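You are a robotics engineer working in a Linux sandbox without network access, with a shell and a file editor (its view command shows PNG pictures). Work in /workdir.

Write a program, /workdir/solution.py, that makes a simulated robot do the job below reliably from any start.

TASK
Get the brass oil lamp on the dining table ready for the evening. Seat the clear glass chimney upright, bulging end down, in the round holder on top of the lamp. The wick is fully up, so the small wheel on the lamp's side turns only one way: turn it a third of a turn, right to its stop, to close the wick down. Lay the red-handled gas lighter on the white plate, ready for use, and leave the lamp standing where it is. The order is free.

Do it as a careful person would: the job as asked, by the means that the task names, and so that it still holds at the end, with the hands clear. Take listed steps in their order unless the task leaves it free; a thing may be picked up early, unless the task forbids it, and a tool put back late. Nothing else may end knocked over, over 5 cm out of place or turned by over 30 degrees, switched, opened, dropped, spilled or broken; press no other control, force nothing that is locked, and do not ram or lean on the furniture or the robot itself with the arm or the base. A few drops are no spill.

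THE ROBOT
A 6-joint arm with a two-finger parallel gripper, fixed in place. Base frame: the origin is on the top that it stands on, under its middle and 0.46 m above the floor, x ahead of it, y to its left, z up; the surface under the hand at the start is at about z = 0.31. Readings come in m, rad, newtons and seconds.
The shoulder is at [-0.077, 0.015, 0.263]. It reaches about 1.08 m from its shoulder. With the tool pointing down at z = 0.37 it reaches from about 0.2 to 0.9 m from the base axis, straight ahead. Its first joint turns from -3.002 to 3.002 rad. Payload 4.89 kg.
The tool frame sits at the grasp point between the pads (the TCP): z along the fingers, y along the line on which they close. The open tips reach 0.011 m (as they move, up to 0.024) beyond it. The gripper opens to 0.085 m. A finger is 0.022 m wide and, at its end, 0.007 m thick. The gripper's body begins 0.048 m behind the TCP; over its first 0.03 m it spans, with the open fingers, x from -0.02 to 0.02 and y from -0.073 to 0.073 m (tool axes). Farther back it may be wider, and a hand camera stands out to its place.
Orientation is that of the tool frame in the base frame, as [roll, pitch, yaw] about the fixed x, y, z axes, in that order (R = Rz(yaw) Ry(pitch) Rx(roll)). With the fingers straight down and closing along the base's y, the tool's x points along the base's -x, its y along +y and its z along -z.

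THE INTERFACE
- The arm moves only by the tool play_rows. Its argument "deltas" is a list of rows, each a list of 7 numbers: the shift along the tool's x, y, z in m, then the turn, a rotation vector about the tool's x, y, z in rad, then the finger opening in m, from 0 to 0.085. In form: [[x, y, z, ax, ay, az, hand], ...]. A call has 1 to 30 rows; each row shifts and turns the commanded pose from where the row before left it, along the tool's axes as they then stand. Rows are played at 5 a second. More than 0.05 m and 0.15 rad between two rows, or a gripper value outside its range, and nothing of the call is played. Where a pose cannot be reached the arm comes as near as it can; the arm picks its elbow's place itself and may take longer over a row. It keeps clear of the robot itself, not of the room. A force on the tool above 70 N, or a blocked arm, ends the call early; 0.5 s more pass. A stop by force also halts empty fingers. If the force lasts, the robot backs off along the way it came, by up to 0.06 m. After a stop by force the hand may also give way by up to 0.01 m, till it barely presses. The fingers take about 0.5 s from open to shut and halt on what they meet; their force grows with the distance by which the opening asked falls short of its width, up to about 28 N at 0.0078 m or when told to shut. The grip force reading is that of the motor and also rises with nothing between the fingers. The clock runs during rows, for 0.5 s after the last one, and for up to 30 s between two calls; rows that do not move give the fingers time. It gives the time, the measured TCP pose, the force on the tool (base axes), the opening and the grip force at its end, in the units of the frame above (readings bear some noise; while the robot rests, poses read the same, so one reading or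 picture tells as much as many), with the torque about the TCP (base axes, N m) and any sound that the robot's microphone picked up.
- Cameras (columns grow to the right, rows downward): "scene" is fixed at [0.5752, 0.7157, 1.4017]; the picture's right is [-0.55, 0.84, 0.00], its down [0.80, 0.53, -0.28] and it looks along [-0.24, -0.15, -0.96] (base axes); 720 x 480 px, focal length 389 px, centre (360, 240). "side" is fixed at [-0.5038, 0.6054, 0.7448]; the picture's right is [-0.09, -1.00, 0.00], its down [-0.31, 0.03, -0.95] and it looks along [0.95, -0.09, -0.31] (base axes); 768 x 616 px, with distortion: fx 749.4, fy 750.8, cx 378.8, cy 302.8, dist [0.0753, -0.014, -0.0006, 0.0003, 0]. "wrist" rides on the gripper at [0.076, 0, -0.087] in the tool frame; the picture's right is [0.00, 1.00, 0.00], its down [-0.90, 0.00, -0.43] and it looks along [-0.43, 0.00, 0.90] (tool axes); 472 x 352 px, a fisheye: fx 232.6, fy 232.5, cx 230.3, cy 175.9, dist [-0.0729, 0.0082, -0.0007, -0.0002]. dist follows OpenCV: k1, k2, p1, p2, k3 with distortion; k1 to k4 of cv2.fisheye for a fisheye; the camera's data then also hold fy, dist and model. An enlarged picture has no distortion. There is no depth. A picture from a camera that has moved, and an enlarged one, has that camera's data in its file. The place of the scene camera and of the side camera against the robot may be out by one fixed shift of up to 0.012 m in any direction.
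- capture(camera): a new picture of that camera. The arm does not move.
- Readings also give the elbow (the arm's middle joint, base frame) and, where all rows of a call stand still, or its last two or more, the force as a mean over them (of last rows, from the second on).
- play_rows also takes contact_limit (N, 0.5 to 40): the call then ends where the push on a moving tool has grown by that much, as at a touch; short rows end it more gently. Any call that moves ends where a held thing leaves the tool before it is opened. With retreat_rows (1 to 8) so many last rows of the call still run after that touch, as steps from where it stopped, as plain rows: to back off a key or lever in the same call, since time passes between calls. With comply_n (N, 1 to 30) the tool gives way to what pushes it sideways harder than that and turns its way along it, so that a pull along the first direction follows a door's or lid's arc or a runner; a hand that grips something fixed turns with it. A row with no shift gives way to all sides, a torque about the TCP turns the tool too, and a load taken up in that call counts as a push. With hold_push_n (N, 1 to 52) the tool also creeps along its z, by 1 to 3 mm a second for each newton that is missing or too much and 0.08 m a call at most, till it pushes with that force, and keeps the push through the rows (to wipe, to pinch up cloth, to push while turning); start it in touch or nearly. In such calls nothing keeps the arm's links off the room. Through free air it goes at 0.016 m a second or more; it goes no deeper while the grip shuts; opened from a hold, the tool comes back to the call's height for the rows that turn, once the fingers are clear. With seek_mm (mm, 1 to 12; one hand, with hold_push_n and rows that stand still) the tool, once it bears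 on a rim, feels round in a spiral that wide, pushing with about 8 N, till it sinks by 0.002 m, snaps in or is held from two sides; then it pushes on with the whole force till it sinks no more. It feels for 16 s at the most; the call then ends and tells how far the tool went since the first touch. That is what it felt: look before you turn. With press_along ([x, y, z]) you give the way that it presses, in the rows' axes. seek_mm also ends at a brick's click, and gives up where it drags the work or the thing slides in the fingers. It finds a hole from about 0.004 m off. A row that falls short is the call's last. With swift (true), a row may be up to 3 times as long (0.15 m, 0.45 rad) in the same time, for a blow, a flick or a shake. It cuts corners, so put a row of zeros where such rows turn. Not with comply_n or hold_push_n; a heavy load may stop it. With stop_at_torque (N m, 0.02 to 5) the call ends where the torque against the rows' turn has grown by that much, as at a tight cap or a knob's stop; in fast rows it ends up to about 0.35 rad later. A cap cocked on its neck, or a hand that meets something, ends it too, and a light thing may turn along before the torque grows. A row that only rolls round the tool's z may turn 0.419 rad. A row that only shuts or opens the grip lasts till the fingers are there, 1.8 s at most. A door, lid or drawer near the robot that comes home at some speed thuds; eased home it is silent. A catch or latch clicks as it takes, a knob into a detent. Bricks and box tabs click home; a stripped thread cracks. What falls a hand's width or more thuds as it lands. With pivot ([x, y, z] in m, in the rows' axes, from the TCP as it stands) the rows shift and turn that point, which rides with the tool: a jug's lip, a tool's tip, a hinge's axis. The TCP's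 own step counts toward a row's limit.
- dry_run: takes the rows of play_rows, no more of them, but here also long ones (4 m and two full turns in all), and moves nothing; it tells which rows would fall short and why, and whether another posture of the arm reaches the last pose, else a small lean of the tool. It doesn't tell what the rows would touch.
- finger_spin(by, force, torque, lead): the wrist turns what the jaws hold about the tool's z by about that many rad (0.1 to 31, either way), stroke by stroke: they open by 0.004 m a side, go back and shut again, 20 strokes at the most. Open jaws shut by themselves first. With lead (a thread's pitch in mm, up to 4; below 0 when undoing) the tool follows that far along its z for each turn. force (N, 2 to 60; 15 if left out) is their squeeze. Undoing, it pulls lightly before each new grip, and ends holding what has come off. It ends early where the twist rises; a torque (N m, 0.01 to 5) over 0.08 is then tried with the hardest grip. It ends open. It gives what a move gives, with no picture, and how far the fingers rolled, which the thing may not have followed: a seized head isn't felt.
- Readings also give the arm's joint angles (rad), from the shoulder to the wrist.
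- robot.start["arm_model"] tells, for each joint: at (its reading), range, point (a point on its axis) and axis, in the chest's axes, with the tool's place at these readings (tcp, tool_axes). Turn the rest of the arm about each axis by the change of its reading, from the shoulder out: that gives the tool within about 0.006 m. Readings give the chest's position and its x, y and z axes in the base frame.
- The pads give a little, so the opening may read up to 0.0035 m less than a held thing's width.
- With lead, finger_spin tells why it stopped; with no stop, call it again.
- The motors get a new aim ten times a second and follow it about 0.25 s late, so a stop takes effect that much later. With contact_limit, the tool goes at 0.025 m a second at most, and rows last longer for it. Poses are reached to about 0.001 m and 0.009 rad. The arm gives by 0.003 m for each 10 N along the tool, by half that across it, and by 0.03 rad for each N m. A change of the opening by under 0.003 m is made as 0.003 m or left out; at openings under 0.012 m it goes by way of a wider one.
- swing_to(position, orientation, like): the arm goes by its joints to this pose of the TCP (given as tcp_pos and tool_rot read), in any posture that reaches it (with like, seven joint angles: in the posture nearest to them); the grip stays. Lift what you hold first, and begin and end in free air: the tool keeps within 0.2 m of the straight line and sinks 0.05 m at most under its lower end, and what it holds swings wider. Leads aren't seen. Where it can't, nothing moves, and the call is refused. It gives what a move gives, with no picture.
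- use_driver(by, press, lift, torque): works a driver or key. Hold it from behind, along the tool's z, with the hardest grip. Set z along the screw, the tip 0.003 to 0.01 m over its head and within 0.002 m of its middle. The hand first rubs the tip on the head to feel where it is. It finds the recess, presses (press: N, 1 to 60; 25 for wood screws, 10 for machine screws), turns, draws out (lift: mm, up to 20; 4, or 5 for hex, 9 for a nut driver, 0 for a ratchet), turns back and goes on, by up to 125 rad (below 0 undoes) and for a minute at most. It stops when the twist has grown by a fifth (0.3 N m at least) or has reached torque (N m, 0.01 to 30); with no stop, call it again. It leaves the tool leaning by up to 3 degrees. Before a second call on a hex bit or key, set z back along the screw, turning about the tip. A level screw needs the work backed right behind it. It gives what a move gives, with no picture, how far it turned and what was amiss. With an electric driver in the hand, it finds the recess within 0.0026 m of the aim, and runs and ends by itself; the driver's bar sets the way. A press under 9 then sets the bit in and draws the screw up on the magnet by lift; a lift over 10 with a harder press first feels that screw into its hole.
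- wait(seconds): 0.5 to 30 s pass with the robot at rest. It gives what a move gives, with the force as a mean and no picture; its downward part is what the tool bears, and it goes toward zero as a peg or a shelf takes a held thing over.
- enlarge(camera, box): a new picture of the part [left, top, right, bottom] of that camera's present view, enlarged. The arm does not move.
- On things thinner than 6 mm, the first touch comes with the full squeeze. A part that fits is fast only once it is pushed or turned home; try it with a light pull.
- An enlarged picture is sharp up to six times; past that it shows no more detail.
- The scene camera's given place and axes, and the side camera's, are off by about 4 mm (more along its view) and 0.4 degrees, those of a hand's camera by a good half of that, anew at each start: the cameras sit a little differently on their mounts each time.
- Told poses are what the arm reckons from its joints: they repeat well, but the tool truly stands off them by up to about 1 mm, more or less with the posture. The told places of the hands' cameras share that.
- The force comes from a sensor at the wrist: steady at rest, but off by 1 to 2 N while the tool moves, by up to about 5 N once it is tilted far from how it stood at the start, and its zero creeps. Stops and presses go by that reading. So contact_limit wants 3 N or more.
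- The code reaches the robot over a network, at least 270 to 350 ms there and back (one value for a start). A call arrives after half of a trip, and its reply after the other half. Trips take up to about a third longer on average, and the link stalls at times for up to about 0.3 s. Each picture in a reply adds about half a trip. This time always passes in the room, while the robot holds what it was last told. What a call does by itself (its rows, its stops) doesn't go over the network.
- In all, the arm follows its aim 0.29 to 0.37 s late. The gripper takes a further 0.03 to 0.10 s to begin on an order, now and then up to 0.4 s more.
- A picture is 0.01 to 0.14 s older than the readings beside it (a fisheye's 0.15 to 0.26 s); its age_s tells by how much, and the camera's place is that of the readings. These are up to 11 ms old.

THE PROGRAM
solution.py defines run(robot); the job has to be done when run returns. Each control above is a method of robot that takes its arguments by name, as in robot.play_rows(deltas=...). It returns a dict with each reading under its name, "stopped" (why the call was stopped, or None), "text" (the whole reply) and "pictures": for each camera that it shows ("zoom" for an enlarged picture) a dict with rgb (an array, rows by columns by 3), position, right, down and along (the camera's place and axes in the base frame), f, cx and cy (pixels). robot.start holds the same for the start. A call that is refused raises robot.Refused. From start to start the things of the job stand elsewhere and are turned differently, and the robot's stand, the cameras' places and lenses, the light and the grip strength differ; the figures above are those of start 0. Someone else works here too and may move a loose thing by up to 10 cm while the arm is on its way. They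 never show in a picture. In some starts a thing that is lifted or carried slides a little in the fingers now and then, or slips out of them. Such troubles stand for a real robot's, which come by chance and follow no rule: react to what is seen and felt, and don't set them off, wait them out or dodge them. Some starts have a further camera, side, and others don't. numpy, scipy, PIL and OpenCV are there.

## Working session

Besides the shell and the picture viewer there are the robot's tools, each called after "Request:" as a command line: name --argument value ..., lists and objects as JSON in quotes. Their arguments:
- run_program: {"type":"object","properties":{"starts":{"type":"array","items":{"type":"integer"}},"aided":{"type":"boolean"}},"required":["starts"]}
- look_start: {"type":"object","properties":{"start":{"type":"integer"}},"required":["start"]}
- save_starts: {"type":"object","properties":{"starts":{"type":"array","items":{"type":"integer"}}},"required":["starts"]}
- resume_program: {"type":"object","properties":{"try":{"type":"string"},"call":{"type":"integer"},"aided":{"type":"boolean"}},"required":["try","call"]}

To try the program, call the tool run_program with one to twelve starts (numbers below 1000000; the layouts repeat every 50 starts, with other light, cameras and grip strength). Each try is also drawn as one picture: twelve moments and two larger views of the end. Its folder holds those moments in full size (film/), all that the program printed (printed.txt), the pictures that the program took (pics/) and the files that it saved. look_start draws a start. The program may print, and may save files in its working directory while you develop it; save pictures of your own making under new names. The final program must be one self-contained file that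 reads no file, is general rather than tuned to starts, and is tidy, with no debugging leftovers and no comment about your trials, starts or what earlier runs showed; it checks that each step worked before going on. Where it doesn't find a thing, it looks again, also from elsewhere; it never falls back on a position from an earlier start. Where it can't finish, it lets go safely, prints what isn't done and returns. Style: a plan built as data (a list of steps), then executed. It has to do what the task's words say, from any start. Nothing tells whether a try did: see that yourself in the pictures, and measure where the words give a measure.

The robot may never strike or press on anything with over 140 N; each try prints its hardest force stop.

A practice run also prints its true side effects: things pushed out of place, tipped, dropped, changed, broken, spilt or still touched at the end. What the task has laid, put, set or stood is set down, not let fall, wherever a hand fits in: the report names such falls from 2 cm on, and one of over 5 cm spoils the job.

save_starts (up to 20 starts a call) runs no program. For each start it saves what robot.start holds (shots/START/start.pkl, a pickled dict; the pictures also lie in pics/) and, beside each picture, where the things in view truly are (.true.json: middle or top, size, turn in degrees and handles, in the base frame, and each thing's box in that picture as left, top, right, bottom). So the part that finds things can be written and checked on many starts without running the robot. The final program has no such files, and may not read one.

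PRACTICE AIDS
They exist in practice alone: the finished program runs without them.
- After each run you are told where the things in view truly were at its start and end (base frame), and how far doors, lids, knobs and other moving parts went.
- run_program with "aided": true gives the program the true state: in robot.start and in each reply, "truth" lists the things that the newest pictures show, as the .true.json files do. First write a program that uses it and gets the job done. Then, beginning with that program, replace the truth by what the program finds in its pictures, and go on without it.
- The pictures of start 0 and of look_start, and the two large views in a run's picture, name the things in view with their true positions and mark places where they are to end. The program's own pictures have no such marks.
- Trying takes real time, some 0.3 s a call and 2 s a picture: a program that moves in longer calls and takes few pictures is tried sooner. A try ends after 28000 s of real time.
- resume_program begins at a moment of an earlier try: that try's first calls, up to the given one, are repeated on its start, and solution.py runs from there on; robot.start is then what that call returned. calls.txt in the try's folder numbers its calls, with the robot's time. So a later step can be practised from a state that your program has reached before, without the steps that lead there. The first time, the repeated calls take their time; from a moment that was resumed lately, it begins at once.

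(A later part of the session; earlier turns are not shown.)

```bash
cd /workdir && cat src/d_plan.py src/e_robot.py
```

```text
# ---------------------------------------------------------------- choosing poses and ways

OPEN = 0.085
WHEEL_OPENING, LIGHTER_OPENING = 0.038, 0.046
WHEEL_DEPTH = 0.012
NECK_GRIP = 0.148
NECK_DEPTH = 0.003
OVER_SEAT, OVER_PLATE = 0.055, 0.09


def ease(poses, layout, opening, without=(), held=None, tips=True, spare=0.0):
    """For each pose 1 if it is well within reach and clear of everything, 0 at the limit, less beyond.

    `spare` is further clearance that is wished for; the lack of it costs half of the ease at most."""
    joints = joints_for(poses)
    result = np.minimum(joint_room(joints) / 0.1, 1.0)
    good = result > 0
    if not good.any():
        return result
    frames = arm_frames(joints[good])
    tools, posts, spare = frames["tool"], layout.posts(without), np.broadcast_to(spare, good.shape)[good]
    gaps = [(gap_to(*arm_balls(frames), layout.posts(), layout.edge), 0.04)]
    for balls, needed in ((hand_balls(opening), 0.012), (tip_balls(opening) if tips else None, 0.003), (held, 0.015)):
        if balls is not None:
            gaps.append((gap_to(*placed_balls(tools, balls), posts, layout.edge), needed))
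    for gap, needed in gaps:
        result[good] = np.min([result[good], gap / needed, 0.5 + 0.5 * gap / (needed + spare)], 0)
    return result


def ease_of_runs(runs, layout, opening, **how):
    """The least ease along each run of poses (n, k, 4, 4); -1 where a joint would have to jump."""
    runs = np.asarray(runs)
    count, length = runs.shape[:2]
    least = ease(runs.reshape(-1, 4, 4), layout, opening, **how).reshape(count, length).min(1)
    if length == 1:
        return least
    jumps = np.nan_to_num(np.abs(np.diff(joints_for(runs).reshape(count, length, 6), axis=1))).max((1, 2))
    return np.where(jumps < 1.2, least, -1.0)


def best_of(eases, costs, what):
    """The index of the easiest choice, less its cost."""
    eases = np.asarray(eases)
    if eases.max() < 0.1:
        raise Trouble(f"the arm has no clear way to {what}")
    return int(np.argmax(np.where(eases >= 0.1, eases - np.asarray(costs), -np.inf)))


def effort(poses, joints):
    """How far the joints have to turn to get to each pose."""
    return np.nan_to_num(np.abs(joints_for(poses) - joints) @ [1, 1, 1, 0.7, 0.7, 0.4], nan=20.0)


def view_pose(layout, target, away, joints, wanted=-UP, unlike=()):
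    """A pose whose hand camera looks at `target`, about along `wanted`, rolled apart from the poses `unlike`."""
    poses, costs = [], []
    for yaw, lean, roll in itertools.product(np.radians(range(0, 360, 30)), np.radians([1, 15, 30, 45]),
                                             np.radians(range(0, 360, 30))):
        sight = hand_axes(yaw, lean)
        axes = sight @ turn(roll * UP) @ turn([0, np.arcsin(-CAMERA_LOOKS[0]) - 0.12, 0])
        poses.append(pose(target - away * sight[:, 2] - axes @ CAMERA_AT, axes))
        costs.append(0.6 * np.arccos(np.clip(sight[:, 2] @ wanted, -1, 1))
                     + sum(0.25 * (1 + axes[:, 1] @ other[:3, 1]) for other in unlike))
    poses = np.array(poses)
    eases = ease(poses, layout, OPEN, spare=0.03)
    return poses[best_of(eases, costs + 0.04 * effort(poses, joints), "look from close by")]


def resting_pose(joints):
    """A pose high up and near the base, with the fingers down."""
    return arm_frames([np.clip(joints[0], -1.4, 1.4), -0.08, 1.05, 0.97, np.pi / 2, joints[5]])["tool"][0]


def wheel_grip(layout, slant, side, roll):
    """The tool on the wheel's rim, `slant` off the wheel's axis and rolled about that axis from upright."""
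    axes = hand_axes(layout.wheel_yaw + np.pi, np.pi / 2 - slant, side)
    grip = pose(layout.wheel() + 0.002 * heading(layout.wheel_yaw) - WHEEL_DEPTH * axes[:, 2], axes)
    return turned_about(grip, layout.wheel(), roll * heading(layout.wheel_yaw))


def plan_wheel(layout, joints):
    """The slant, camera side, middle roll and length of the best stroke on the wheel."""
    choices = list(itertools.product(np.radians(range(30, 121, 10)), (1, -1), np.radians(range(-40, 41, 5)),
                                     np.radians([46, 34, 23])))
    runs = []
    for slant, side, roll, stroke in choices:
        grips = [wheel_grip(layout, slant, side, roll + k * stroke / 2) for k in (-1, 0, 1)]
        runs.append([backed_off(grips[1], 0.05), *grips])
    runs = np.array(runs)
    costs = [0.25 * abs(roll) + 0.15 * abs(slant - 1.4) - 0.8 * stroke for slant, _, roll, stroke in choices]
    eases = ease_of_runs(runs, layout, WHEEL_OPENING, without=["wheel"])
    return choices[best_of(eases, costs + 0.01 * effort(runs[:, 0], joints), "the wick wheel")]


def handle_grip(pitch, side, roll=0.0):
    """The tool on the lighter's handle, in the lighter's frame, with the finger tips just off the table."""
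    axes = turn([roll, 0, 0]) @ hand_axes(0.0, pitch, side)
    grip = pose(np.array([-0.007, 0, HANDLE_THICK / 2]) - 0.014 * axes[:, 2], axes)
    lowest = min(carried(grip, tip_balls(w)[:, :3])[:, 2].min() for w in (HANDLE_THICK, LIGHTER_OPENING)) - 0.005
    return backed_off(grip, (0.0025 - lowest) / -axes[2, 2])


def plate_runs(layout, grip, yaws):
    """For each direction of the wand, the tool over the plate and down on it."""
    downs = [lighter_frame(layout.plate - 0.033 * heading(yaw) + 0.02 * UP, yaw) @ grip for yaw in yaws]
    return np.array([[shifted(down, OVER_PLATE * UP), down] for down in downs])


def plate_ease(layout, grip, runs):
    held = in_hand(lighter_balls(), np.linalg.inv(grip))
    held[:, 3] -= 0.012
    return ease_of_runs(runs, layout, 0.04, without=["plate", "lighter"], held=held)


WAND_YAWS = np.radians(range(0, 360, 10))


def plan_lighter(layout, joints):
    """The pitch, camera side and roll of a grip on the lighter with which the plate can be reached too."""
    frame = lighter_frame(layout.lighter, layout.lighter_yaw)
    grips = list(itertools.product(np.radians(range(-50, 51, 10)), (1, -1)))
    at_plate = {g: plate_ease(layout, handle_grip(*g), plate_runs(layout, handle_grip(*g), WAND_YAWS)).max() for g in grips}
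    choices = [(*g, roll) for g in grips for roll in np.radians(range(-24, 25, 3))]
    tools = [frame @ handle_grip(*choice) for choice in choices]
    runs = np.array([[backed_off(tool, 0.07), tool, shifted(tool, 0.04 * UP)] for tool in tools])
    eases = np.minimum(ease_of_runs(runs, layout, LIGHTER_OPENING, without=["lighter"], tips=False),
                       [at_plate[choice[:2]] for choice in choices])
    costs = [0.25 * abs(pitch) + 1.3 * abs(roll) for pitch, _, roll in choices] + 0.01 * effort(runs[:, 0], joints)
    return choices[best_of(eases, costs, "the lighter")]


def neck_grip(foot, yaw, lean):
    """The tool on the neck of a chimney that stands at `foot`."""
    axes = hand_axes(yaw, lean)
    return pose(foot + NECK_GRIP * UP - NECK_DEPTH * axes[:, 2], axes)


def before_neck(grip):
    """Where the open hand waits before, and goes after, a grip on the neck."""
    return shifted(backed_off(grip, 0.075), 0.02 * UP)


def bearing(point):
    return np.arctan2(point[1] - SHOULDER[1], point[0] - SHOULDER[0])


NECK_SWINGS = np.radians(range(-70, 71, 5))


def neck_lift(grip, foot):
    """The poses that lift the chimney over the lamp's top; off the table they lead a little toward the robot."""
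    if foot[2] > TABLE_Z + HOLDER_FLOOR / 2:
        return [shifted(grip, OVER_SEAT * UP)]
    rise = HOLDER_FLOOR + OVER_SEAT
    return [shifted(grip, 0.01 * UP), shifted(grip, rise * (UP - 0.28 * heading(bearing(foot))))]


def neck_eases(layout, foot, lean):
    """The ease of a grip on the neck at `foot` for each of the swings off the arm's own bearing."""
    grips = [neck_grip(foot, bearing(foot) + swing, lean) for swing in NECK_SWINGS]
    runs = [[before_neck(grip), grip, *neck_lift(grip, foot)] for grip in grips]
    return ease_of_runs(runs, layout, OPEN, without=["chimney"], tips=False)


def plan_chimney(layout):
    """The lean and yaw of a grip on the chimney with which the lamp can be reached too."""
    choices, eases, costs = [], [], []
    for lean in np.radians([40, 45, 50, 55, 60, 65, 70, 75]):
        at_table, at_lamp = neck_eases(layout, layout.chimney, lean), neck_eases(layout, layout.seat(), lean)
        for (i, first), (j, second) in itertools.product(enumerate(NECK_SWINGS), repeat=2):
            if first * second > 0:
                choices.append((lean, bearing(layout.chimney) + first))
                eases.append(min(at_table[i], at_lamp[j]))
                costs.append(0.3 * abs(lean - 1.0) + 0.05 * (abs(first) + abs(second)))
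    return choices[best_of(eases, costs, "the chimney")]


def plan_seat(layout, hold, joints):
    """The tool pose that has the chimney, whose frame in the tool frame is `hold`, upright in the holder."""
    downs = upright(layout.seat(), bearing(layout.seat()) + NECK_SWINGS) @ np.linalg.inv(hold)
    runs = np.array([[shifted(down, OVER_SEAT * UP), down, before_neck(down)] for down in downs])
    eases = ease_of_runs(runs, layout, OPEN, without=["chimney"], tips=False)
    return downs[best_of(eases, 0.1 * effort(runs[:, 0], joints), "the holder")]


def joint_way(stops):
    """Tool poses along straight joint moves through the given postures."""
    way = [np.linspace(a, b, int(np.abs(b - a).max() / 0.04) + 2)[1:] for a, b in zip(stops, stops[1:])]
    return arm_frames(np.concatenate(way))["tool"]


def joint_ways(start, goal):
    """Ways by the joints: the direct one, then ever higher ones, then detours."""
    def lifted(tool, by):
        joints, higher = joints_for(np.array([tool, shifted(tool, by * UP)]))
        return higher if np.abs(higher - joints).max() < 0.8 else joints - 1.5 * by * np.array([0, 1, 0, 1, 0, 0])

    if np.isnan(joints_for(np.array([start, goal]))).any():
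        raise Trouble("a pose is out of reach")
    for up, down in sorted(itertools.product((0, 0.05, 0.1, 0.17, 0.25), repeat=2), key=sum):
        yield joint_way([lifted(start, 0), lifted(start, up), lifted(goal, down), lifted(goal, 0)])
    first, last, dice = lifted(start, 0.02), lifted(goal, 0.02), np.random.default_rng(0)
    for spread in np.linspace(0.3, 1.3, 150):
        between = first + dice.random() * (last - first) + spread * dice.normal(0, [0.25, 0.2, 0.2, 0.25, 0.25, 0.5])
        yield joint_way([lifted(start, 0), first, between, last, lifted(goal, 0)])


def level_ways(start, goal):
    """Ever higher ways up, round the base and down to the goal that keep what is held upright."""
    first, last = (distance(end[:2, 3], SHOULDER[:2]) for end in (start, goal))
    swing = wrap(bearing(goal[:3, 3]) - bearing(start[:3, 3]))
    rest = Rotation.from_matrix(turn(-swing * UP) @ goal[:3, :3] @ start[:3, :3].T).as_rotvec()
    for level in max(start[2, 3], goal[2, 3]) + np.array([0, 0.03, 0.06, 0.1]):
        way = [shifted(start, t * (level - start[2, 3]) * UP) for t in np.linspace(0.2, 1, 5)]
        for t in np.linspace(0, 1, 25)[1:]:
            at = SHOULDER + (first + t * (last - first)) * heading(bearing(start[:3, 3]) + t * swing)
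            way.append(pose([at[0], at[1], level], turn(t * swing * UP) @ turn(t * rest) @ start[:3, :3]))
        yield np.array(way + [shifted(goal, t * (level - goal[2, 3]) * UP) for t in np.linspace(0.8, 0, 5)])


def plan_way(layout, start, goal, opening, level=False, **how):
    """A clear way from one tool pose to another; close to its ends it may be as tight as they are."""
    ends = np.array([start, goal])
    lacking = 1 - ease(ends, layout, opening, **how)
    ways, eases = [], []
    for way in (level_ways if level else joint_ways)(start, goal):
        gone = distance(way[:, None, :3, 3], ends[:, :3, 3])
        spare = np.minimum(0.3 * gone.min(1), 0.0 if level else 0.03)
        excused = (lacking * np.clip(1.5 - gone / 0.06, 0, 1)).max(1)
        jumps = np.abs(np.diff(joints_for(way), axis=0)).max() > 1.2
        ways.append(way)
        eases.append(-1.0 if jumps else (ease(way, layout, opening, spare=spare, **how) + excused).min())
        if eases[-1] >= 0.8:
            break
    return ways[best_of(eases, 0.001 * np.arange(len(ways)), "its next place")]


# ---------------------------------------------------------------- cameras and the robot's controls

class View:
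    """A picture with its camera's data."""

    def __init__(self, data, error=0.0):
        self.rgb = np.asarray(data["rgb"])
        self.position = np.array(data["position"], float) + error
        self.axes = np.column_stack([data["right"], data["down"], data["along"]]).astype(float)
        self.focal = np.array([data["f"], data.get("fy", data["f"])])
        self.centre = np.array([data["cx"], data["cy"]])
        self.fisheye = np.array(data["dist"]) if data.get("model") == "fisheye" else None
        self.size = np.array(self.rgb.shape[1::-1])

    def pixels(self, points):
        local = (np.asarray(points) - self.position) @ self.axes
        if self.fisheye is None:
            return self.centre + self.focal * local[..., :2] / np.maximum(local[..., 2:], 1e-3)
        off_axis = np.maximum(np.linalg.norm(local[..., :2], axis=-1, keepdims=True), 1e-9)
        angle = np.arctan2(off_axis, local[..., 2:])
        bent = angle * np.polyval([*self.fisheye[::-1], 1], angle**2)
        return self.centre + self.focal * bent * local[..., :2] / off_axis

    def box_around(self, points):
        """The box of this picture's shape that holds the points, kept inside the picture."""
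        pixels = self.pixels(points).reshape(-1, 2)
        low, high = np.clip(pixels.min(0), 0, self.size), np.clip(pixels.max(0), 0, self.size)
        shape = self.size / self.size[1] if self.fisheye is None else np.ones(2)
        half = shape * np.clip(((high - low) / shape).max(), self.size[1] / 6, self.size[1] - 2) / 2
        middle = np.clip((low + high) / 2, half, self.size - half)
        return [int(round(v)) for v in (*(middle - half), *(middle + half))]


class Arm:
    """The robot's controls, in terms of tool poses in the base frame."""

    def __init__(self, robot):
        self.robot = robot
        self.opening = self.last_open = OPEN
        self.note(robot.start)
        self.cameras = {name: View(robot.start["pictures"][name]) for name in ("scene", "wrist")}
        self.wrist_mount = np.linalg.inv(self.tool) @ pose(self.cameras["wrist"].position, self.cameras["wrist"].axes)
        self.scene_error = np.zeros(3)
        self.wrist_error = np.zeros(3)

    def note(self, reply):
        self.tool = pose(reply["tcp_pos"], Rotation.from_euler("xyz", reply["tool_rot"]).as_matrix())
        self.joints = np.delete(reply["joint angles"], 2)
        self.width = reply["grip_width"]
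        self.force = np.array(reply.get("mean force", reply["ft_force"]))
        self.torque = np.array(reply["torque"])
        self.stopped = reply["stopped"]

    def rows_along(self, poses, step, twist):
        """Rows that lead through the poses, none longer than `step` m or `twist` rad."""
        poses = np.array([self.tool, *poses])
        turns = Rotation.from_matrix(poses[:-1, :3, :3].transpose(0, 2, 1) @ poses[1:, :3, :3]).as_rotvec()
        shifts = np.diff(poses[:, :3, 3], axis=0)
        lengths = np.maximum(np.linalg.norm(shifts, axis=1) / step, np.linalg.norm(turns, axis=1) / twist) + 1e-9
        marks = np.concatenate([[0], np.cumsum(lengths)])
        pace = [0.3, 0.7] + [1.0] * max(int(np.ceil(marks[-1])) - 2, 0) + [0.7, 0.3] if marks[-1] > 1 else [1.0]
        rows, last = [], self.tool
        for mark in np.cumsum(pace) / np.sum(pace) * marks[-1]:
            i = min(np.searchsorted(marks, mark) - 1, len(lengths) - 1)
            part = (mark - marks[i]) / lengths[i]
            here = pose(poses[i, :3, 3] + part * shifts[i], poses[i, :3, :3] @ turn(part * turns[i]))
            change = np.linalg.inv(last) @ here
            rows.append([*change[:3, 3], *Rotation.from_matrix(change[:3, :3]).as_rotvec(), self.opening])
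            last = here
        return rows

    def play(self, rows, **options):
        """Plays the rows, up to a stop."""
        for first in range(0, len(rows), 30):
            deltas = [[float(v) for v in row] for row in rows[first:first + 30]]
            self.note(self.robot.play_rows(deltas=deltas, **options))
            if self.stopped:
                break

    def feel(self, poses, step=0.003, twist=0.02, **options):
        """Moves along the poses; tells whether something ended the move early."""
        self.play(self.rows_along(poses, step, twist), **options)
        return bool(self.stopped)

    def follow(self, poses, step=0.035, twist=0.11):
        """Moves along the poses, to their end."""
        goal = poses[-1]
        for way in (poses, [goal]):
            there = all(distance(p[:3, 3], self.tool[:3, 3]) < 0.0012 and np.trace(p.T[:3, :3] @ self.tool[:3, :3]) > 2.9997
                        for p in way)
            if not there and self.feel(way, step, twist):
                raise Trouble(f"the arm was stopped: {self.stopped}")
            if distance(self.tool[:3, 3], goal[:3, 3]) > 0.01:
                raise Trouble("the arm fell short of its aim")

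    def fingers(self, opening):
        self.last_open = opening or self.last_open
        if opening != self.opening:
            self.opening = opening
            self.play([[0, 0, 0, 0, 0, 0, opening]] * 3)

    def rest(self, seconds=0.6):
        """Stands still and reads the mean force."""
        self.note(self.robot.wait(seconds=seconds))

    def error(self, camera):
        """How far a camera stands from its told place."""
        return self.scene_error if camera == "scene" else self.tool[:3, :3] @ self.wrist_error

    def capture(self, camera):
        return View(self.robot.capture(camera=camera)["pictures"][camera], self.error(camera))

    def enlarge(self, camera, points):
        """An enlarged picture of the points."""
        view = self.cameras[camera]
        if camera == "wrist":
            placed = self.tool @ self.wrist_mount
            view.position, view.axes = placed[:3, 3], placed[:3, :3]
        box = view.box_around(points - self.error(camera))
        return View(self.robot.enlarge(camera=camera, box=box)["pictures"]["zoom"], self.error(camera))


def ball_points(centre, radius):
    """Points on a ball, to frame it in a picture."""
    directions = [d for d in itertools.product((-1, 0, 1), repeat=3) if any(d)]
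    return centre + radius * unit(directions)
```

```bash
cd /workdir && cat src/f_see.py
```

```text
# ---------------------------------------------------------------- finding outlines in pictures
#
# An outline is a thing's edges as seen from one place. Each edge has a "sense": how the tones
# (lightness, redness, yellowness) on its inner side differ from those on its outer side.

BRASS = (-0.8, -2.0, 4.5)
LIGHT_BRASS = (2.5, 0.0, 0.0)
WICK = (-1.0, 0.0, -2.5)
RED = (-0.3, 3.5, -1.5)
STEEL = (0.0, -4.0, -3.0)
TRIGGER = (-0.5, -2.5, 0.0)
CHINA = (1.2, -2.0, -1.5)
GLASS = (-9.0, -3.0, -3.0)
GLASS_RIM = (3.0, -9.0, -9.0)
SHIFT_X, SHIFT_Y, SHIFT_Z, TIP_X, TIP_Y, SPIN = np.eye(6)


def tones(view, blur):
    """The picture's lightness, redness and yellowness, blurred by so many pixels."""
    red, green, blue = np.moveaxis(np.log(cv2.GaussianBlur(view.rgb.astype(np.float32), (0, 0), blur) + 6), -1, 0)
    return np.dstack([(red + green + blue) / 3, red - green, green - blue])


def sampled(view, image, points):
    """The image at the points (m, n, 3); NaN outside it."""
    pixels = view.pixels(points).astype(np.float32)
    return cv2.remap(image, pixels, None, cv2.INTER_LINEAR, borderMode=cv2.BORDER_CONSTANT, borderValue=(np.nan,) * 3)


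class Outline:
    """Probes along a thing's edges, in the thing's frame, for an eye at the given place in that frame."""

    def __init__(self, eye):
        self.eye = eye
        self.points, self.across, self.senses, self.weights = np.empty((0, 3)), np.empty((0, 3)), np.empty((0, 3)), np.empty(0)

    def add(self, path, outward, sense, weight=1.0, keep=None):
        """An edge along a path of points; `outward` tells its outer side."""
        middles, steps = (path[1:] + path[:-1]) / 2, np.diff(path, axis=0)
        outward = np.broadcast_to(outward, path.shape)
        across = np.cross(steps, unit(middles - self.eye))
        lengths = np.linalg.norm(across, axis=1) + 1e-12
        across *= (np.sign((across * (outward[1:] + outward[:-1])).sum(1)) / lengths)[:, None]
        keep = np.ones(len(middles), bool) if keep is None else keep(middles)
        self.points, self.across = np.vstack([self.points, middles[keep]]), np.vstack([self.across, across[keep]])
        self.senses = np.vstack([self.senses, np.tile(sense, (keep.sum(), 1))])
        self.weights = np.concatenate([self.weights, weight * lengths[keep]])

    def line(self, a, b, outward, sense, weight=1.0):
        self.add(np.linspace(a, b, int(np.linalg.norm(np.subtract(b, a)) / 0.003) + 2), outward, sense, weight)

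    def arc(self, radius, height, sense, first=-np.pi, last=np.pi, **how):
        """Part of a level circle about the thing's axis; angle 0 faces the eye."""
        count = int(abs(last - first) * radius / 0.003) + 2
        outward = heading(np.arctan2(self.eye[1], self.eye[0]) + np.linspace(first, last, count))
        self.add(radius * outward + height * UP, outward, sense, **how)

    def turned_shape(self, profile, sense, weight=1.0):
        """The silhouette of a shape turned about the thing's axis, given by (radius, height) from below."""
        away, facing = max(np.hypot(*self.eye[:2]), 1e-4), np.arctan2(self.eye[1], self.eye[0])
        before = 0.0
        for (r0, h0), (r1, h1) in zip(profile, profile[1:]):
            limit = np.arccos(np.clip((r0 + (r1 - r0) / (h1 - h0) * (self.eye[2] - h0)) / away, -1, 1))
            for side in (-1, 1):
                if limit > before + 0.02:
                    self.arc(r0, h0, sense, side * before, side * limit, weight=weight)
                if 0 < limit < np.pi:
                    outward = heading(facing + side * limit)
                    self.line(r0 * outward + h0 * UP, r1 * outward + h1 * UP, outward, sense, weight)
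            before = limit

    def hull(self, corners, sense, weight=1.0):
        """The silhouette of the convex shape with these corners."""
        middle = corners.mean(0)
        sight = unit(middle - self.eye)
        plane = np.linalg.svd(sight[None])[2][1:]
        flat = (corners - self.eye) @ plane.T / ((corners - self.eye) @ sight)[:, None]
        ring = corners[cv2.convexHull(flat.astype(np.float32), returnPoints=False)[:, 0]]
        for a, b in zip(ring, np.roll(ring, -1, axis=0)):
            self.line(a, b, (a + b) / 2 - middle, sense, weight)

    def scores(self, view, image, frames, reach, most=400):
        """How well the picture's edges agree with the outline at each frame, from -1 to 1."""
        some = slice(None, None, -(-len(self.points) // most))
        points, across, senses, weights = self.points[some], self.across[some], self.senses[some], self.weights[some]
        probes = np.vstack([points - reach * across, points + reach * across])
        result = []
        for part in np.array_split(frames, len(frames) // 4000 + 1):
            seen = sampled(view, image, probes @ part[:, :3, :3].transpose(0, 2, 1) + part[:, None, :3, 3])
            contrast = np.nan_to_num(((seen[:, :len(points)] - seen[:, len(points):]) * senses).sum(2))
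            result.append((contrast / (1 + np.abs(contrast))) @ weights / weights.sum())
        return np.concatenate(result)


def box_corners(size, centre, rounding=0.0):
    """Points round the corners of a box with rounded edges."""
    signs = np.array(list(itertools.product((-1, 1), repeat=3)))
    return np.vstack([centre + signs * (np.array(size) / 2 - rounding * np.array(inset))
                      for inset in itertools.permutations((0.3, 0.7, 1.0))])


def rod_corners(first, last, radius, height):
    """Points round both ends of a level rod along x."""
    return np.array([[x, radius * np.cos(a), height + radius * np.sin(a)]
                     for x in (first, last) for a in np.linspace(0, 2 * np.pi, 16, endpoint=False)])


def lamp_round(eye):
    """The lamp without the parts that depend on how it is turned."""
    outline = Outline(eye)

    def over_rim(points):
        passing = points + (eye - points) * (HOLDER_RIM - HOLDER_FLOOR) / (eye[2] - HOLDER_FLOOR)
        return np.hypot(passing[:, 0], passing[:, 1]) < HOLDER_MOUTH_RADIUS - 0.0005

    outline.turned_shape(LAMP_BODY, BRASS)
    outline.arc(HOLDER_FLOOR_RADIUS, HOLDER_FLOOR, LIGHT_BRASS, weight=1.5, keep=over_rim)
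    outline.arc(HOLDER_MOUTH_RADIUS, HOLDER_RIM, -np.array(LIGHT_BRASS))
    return outline


def lamp_outline(eye):
    """The lamp, with its wheel along x."""
    outline = lamp_round(eye)
    outline.hull(box_corners((0.0105, 0.0025, 0.004), (0, 0, WICK_TOP - 0.002)), WICK, 3.0)
    outline.hull(rod_corners(WHEEL_OUT - WHEEL_THICK / 2, WHEEL_OUT + WHEEL_THICK / 2, WHEEL_RADIUS, WHEEL_HEIGHT), BRASS, 3.0)
    return outline


def handle_outline(eye):
    outline = Outline(eye)
    outline.hull(box_corners((HANDLE_LONG, HANDLE_THICK, HANDLE_THICK), (0, 0, HANDLE_THICK / 2), 0.005), RED)
    return outline


def lighter_outline(eye):
    outline = handle_outline(eye)
    outline.hull(rod_corners(HANDLE_LONG / 2, WAND_END, WAND_RADIUS, HANDLE_THICK / 2), STEEL, 0.5)
    outline.hull(box_corners((0.028, 0.014, 0.006), (0.028, 0, HANDLE_THICK + 0.003), 0.001), TRIGGER)
    return outline


def plate_outline(eye):
    outline = Outline(eye)
    outline.arc(PLATE_RADIUS - 0.0005, PLATE_RIM - 0.0015, CHINA)
    return outline


def chimney_outline(eye):
    outline = Outline(eye)
    outline.turned_shape(CHIMNEY, GLASS)
    outline.arc(NECK_RADIUS, CHIMNEY_TALL, GLASS_RIM, weight=0.6)
    outline.arc(NECK_RADIUS - GLASS_THICK, CHIMNEY_TALL, -np.array(GLASS_RIM), weight=0.6)
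    return outline


def held_chimney_outline(eye):
    """The edges of a held chimney that the fingers leave free: rim, inside of the neck and bulge."""
    outline = Outline(eye)
    for first, last in ((-0.9, 0.9), (2.1, 2 * np.pi - 2.1)):
        outline.arc(NECK_RADIUS, CHIMNEY_TALL, GLASS_RIM, first, last)
        outline.arc(NECK_RADIUS - GLASS_THICK, CHIMNEY_TALL, -np.array(GLASS_RIM), first, last)
    outline.arc(CHIMNEY[2][0] - GLASS_THICK, CHIMNEY[2][1], -np.array(GLASS), 1.8, 2 * np.pi - 1.8, weight=1.5)
    outline.arc(0.035, 0.048, GLASS, -1.2, 1.2)
    return outline


def chimney_from_above(eye):
    """The dark ring that the chimney's bulge makes."""
    outline = Outline(eye)
    outline.arc(*CHIMNEY[0], GLASS)
    outline.arc(0.021, 0.03, -np.array(GLASS), weight=0.7)
    return outline


@dataclass
class Sighting:
    frame: np.ndarray
    score: float

    @property
    def place(self):
        return self.frame[:3, 3]

    @property
    def yaw(self):
        return np.arctan2(self.frame[1, 0], self.frame[0, 0])


def seen_from(view, shape, frame):
    return shape(carried(np.linalg.inv(frame), view.position))


def pixel_size(view, frame):
    """How many metres a pixel covers at the thing."""
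    return np.linalg.norm(frame[:3, 3] + 0.06 * frame[:3, 2] - view.position) / view.focal[0]


def moved(frame, moves):
    """The frame after each move: a shift and a rotation vector in its own axes."""
    changes = np.tile(np.eye(4), (len(moves), 1, 1))
    changes[:, :3, :3], changes[:, :3, 3] = turn(moves[:, 3:]), moves[:, :3]
    return frame @ changes


def sweep(view, shape, like, frames, reach, count=1, apart=0.03):
    """The best few frames, well apart, for the outline that the thing has at the frame `like`."""
    image = tones(view, max(0.6, 0.6 * reach / pixel_size(view, like)))
    scores = seen_from(view, shape, like).scores(view, image, frames, reach, most=48 if len(frames) > 5000 else 150)
    best = []
    for _ in range(count):
        best.append(frames[np.argmax(scores)])
        scores[np.linalg.norm(frames[:, :3, 3] - best[-1][:3, 3], axis=1) < apart] = -1
    return best


def settle(view, shape, frame, freedoms, reach, finest=0.0005):
    """Slides the outline onto the picture's edges, with ever finer probes."""
    freedoms = np.array(freedoms)
    pattern = np.array(list(itertools.product((0, -1, 1), repeat=len(freedoms))))
    finest = max(1.3 * pixel_size(view, frame), finest)
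    for reach in np.geomspace(max(reach, finest), finest, 3):
        outline = seen_from(view, shape, frame)
        image = tones(view, max(0.6, 0.6 * reach / pixel_size(view, frame)))
        shifts = freedoms[:, None, :3] + np.cross(freedoms[:, None, 3:], outline.points)
        effect = (shifts * outline.across).sum(2) * np.sqrt(outline.weights / outline.weights.sum())
        sizes, directions = np.linalg.eigh(effect @ effect.T)
        steps = pattern @ (directions / np.sqrt(sizes + 1e-6)).T @ freedoms
        for size in reach * np.array([0.5, 0.2, 0.07]):
            for _ in range(6):
                frames = moved(frame, size * steps)
                scores = outline.scores(view, image, frames, reach)
                frame = frames[np.argmax(scores)]
                if np.argmax(scores) == 0:
                    break
    return Sighting(frame, scores.max())


def grid(centre, within, step):
    """Places on a level grid, up to `within` from the centre."""
    offsets = step * np.arange(-int(within / step), int(within / step) + 1)
    places = np.stack([*np.meshgrid(offsets, offsets), np.zeros((len(offsets),) * 2)], -1).reshape(-1, 3)
    return centre + places[np.linalg.norm(places, axis=1) <= within]


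def facing(view, places):
    """Upright frames at the places whose x points toward the camera."""
    away = view.position - np.atleast_2d(places)
    return upright(np.atleast_2d(places), np.arctan2(away[:, 1], away[:, 0]))


def most_like(sightings):
    return max(sightings, key=lambda sighting: sighting.score)


def find_round(view, shape, places, step, count=3):
    """Sightings of a round thing that stands at one of the places, which lie `step` apart."""
    like = facing(view, np.median(places, axis=0))[0]
    return [settle(view, shape, frame, [SHIFT_X, SHIFT_Y], step)
            for frame in sweep(view, shape, like, facing(view, places), 1.2 * step, count)]


def find_lamp(view, places, step):
    place = most_like(find_round(view, lamp_round, places, step, 2)).place
    reach = max(0.002, 1.3 * pixel_size(view, pose(place, np.eye(3))))
    image = tones(view, max(0.6, 0.6 * reach / pixel_size(view, pose(place, np.eye(3)))))
    frames = upright(place, np.radians(range(0, 360, 3)))
    scores = [seen_from(view, lamp_outline, frame).scores(view, image, frame[None], reach)[0] for frame in frames]
    return settle(view, lamp_outline, frames[np.argmax(scores)], [SHIFT_X, SHIFT_Y, SHIFT_Z, SPIN], reach)


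def find_lighter(view, places, step):
    like = pose(view.position - np.linalg.norm(np.median(places, axis=0) - view.position) * UP, np.eye(3))
    frames = upright(places[:, None], np.radians(range(0, 180, 12)))
    freedoms, sightings = [SHIFT_X, SHIFT_Y, SPIN], []
    for frame in sweep(view, handle_outline, like, frames, max(step, 0.007), 3):
        handle = settle(view, handle_outline, frame, freedoms, 0.008, 0.0025).frame
        for either in moved(handle, np.outer([0, np.pi], SPIN)):
            lengthwise = moved(either, np.outer(np.arange(-0.06, 0.06, 0.002), SHIFT_X))
            best = sweep(view, lighter_outline, either, lengthwise, max(0.003, pixel_size(view, either)))[0]
            sightings.append(settle(view, lighter_outline, best, freedoms, 0.003, 0.002))
    return most_like(sightings)


def find_plate(view, places, step):
    return most_like(find_round(view, plate_outline, places, step))


def find_chimney(view, places, step):
    return most_like(find_round(view, chimney_outline, places, step, 4))


def find_held_chimney(view, frame):
    """The chimney in the hand, which may have slid down from the frame or tipped between the fingers."""
    moves = [ahead * SHIFT_X + up * SHIFT_Z + tip * (TIP_Y - CHIMNEY_TALL * SHIFT_X)
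             for ahead, up, tip in itertools.product(np.arange(-0.014, 0.0141, 0.001), np.arange(-0.028, 0.0061, 0.001),
                                                     np.arange(-0.24, 0.241, 0.012))]
    return most_like(settle(view, held_chimney_outline, start, [SHIFT_X, SHIFT_Y, SHIFT_Z, TIP_X, TIP_Y], 0.001)
                     for start in sweep(view, held_chimney_outline, frame, moved(frame, np.array(moves)), 0.001, 5, 0.004))


def still_at(view, shape, place, least):
    """Whether a round thing, of which only a part may show, stands at the place."""
    sighting = most_like(find_round(view, shape, grid(place, 0.02, 0.002), 0.002, 1))
    return sighting.score > least and distance(sighting.place, place) < 0.02 * distance(view.position, place) + 0.001


def find_table_edge(view):
    """The table's edge next to the robot, as (normal, distance from the base's origin)."""
    image = tones(view, 1.0)
    offsets, along = np.arange(0.17, 0.33, 0.004), np.linspace(-1.0, 1.0, 161)
    best = (-np.inf, None)
    for angle in np.radians(np.arange(-180, 180, 1.0)):
        line = offsets[:, None, None] * heading(angle) + along[:, None] * heading(angle + np.pi / 2) + TABLE_Z * UP
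        sides = [sampled(view, image, line + by * heading(angle))[..., 0] for by in (0.008, 0.03, -0.008, -0.03)]
        contrast = np.nan_to_num(np.minimum(sides[0], sides[1]) - np.maximum(sides[2], sides[3]))
        scores = np.clip(contrast, 0, 0.35).mean(1)
        best = max(best, (scores.max(), (heading(angle)[:2], offsets[np.argmax(scores)])), key=lambda pair: pair[0])
    if best[0] < 0.04:
        raise Trouble("the table's edge can't be made out")
    return best[1]


def table_places(edge, step):
    """Places on the table that the arm might reach."""
    places = grid(on_table(SHOULDER), 1.18, step)
    inward = places[:, :2] @ edge[0] - edge[1]
    return places[(inward > 0.02) & (inward < 0.85)]
```

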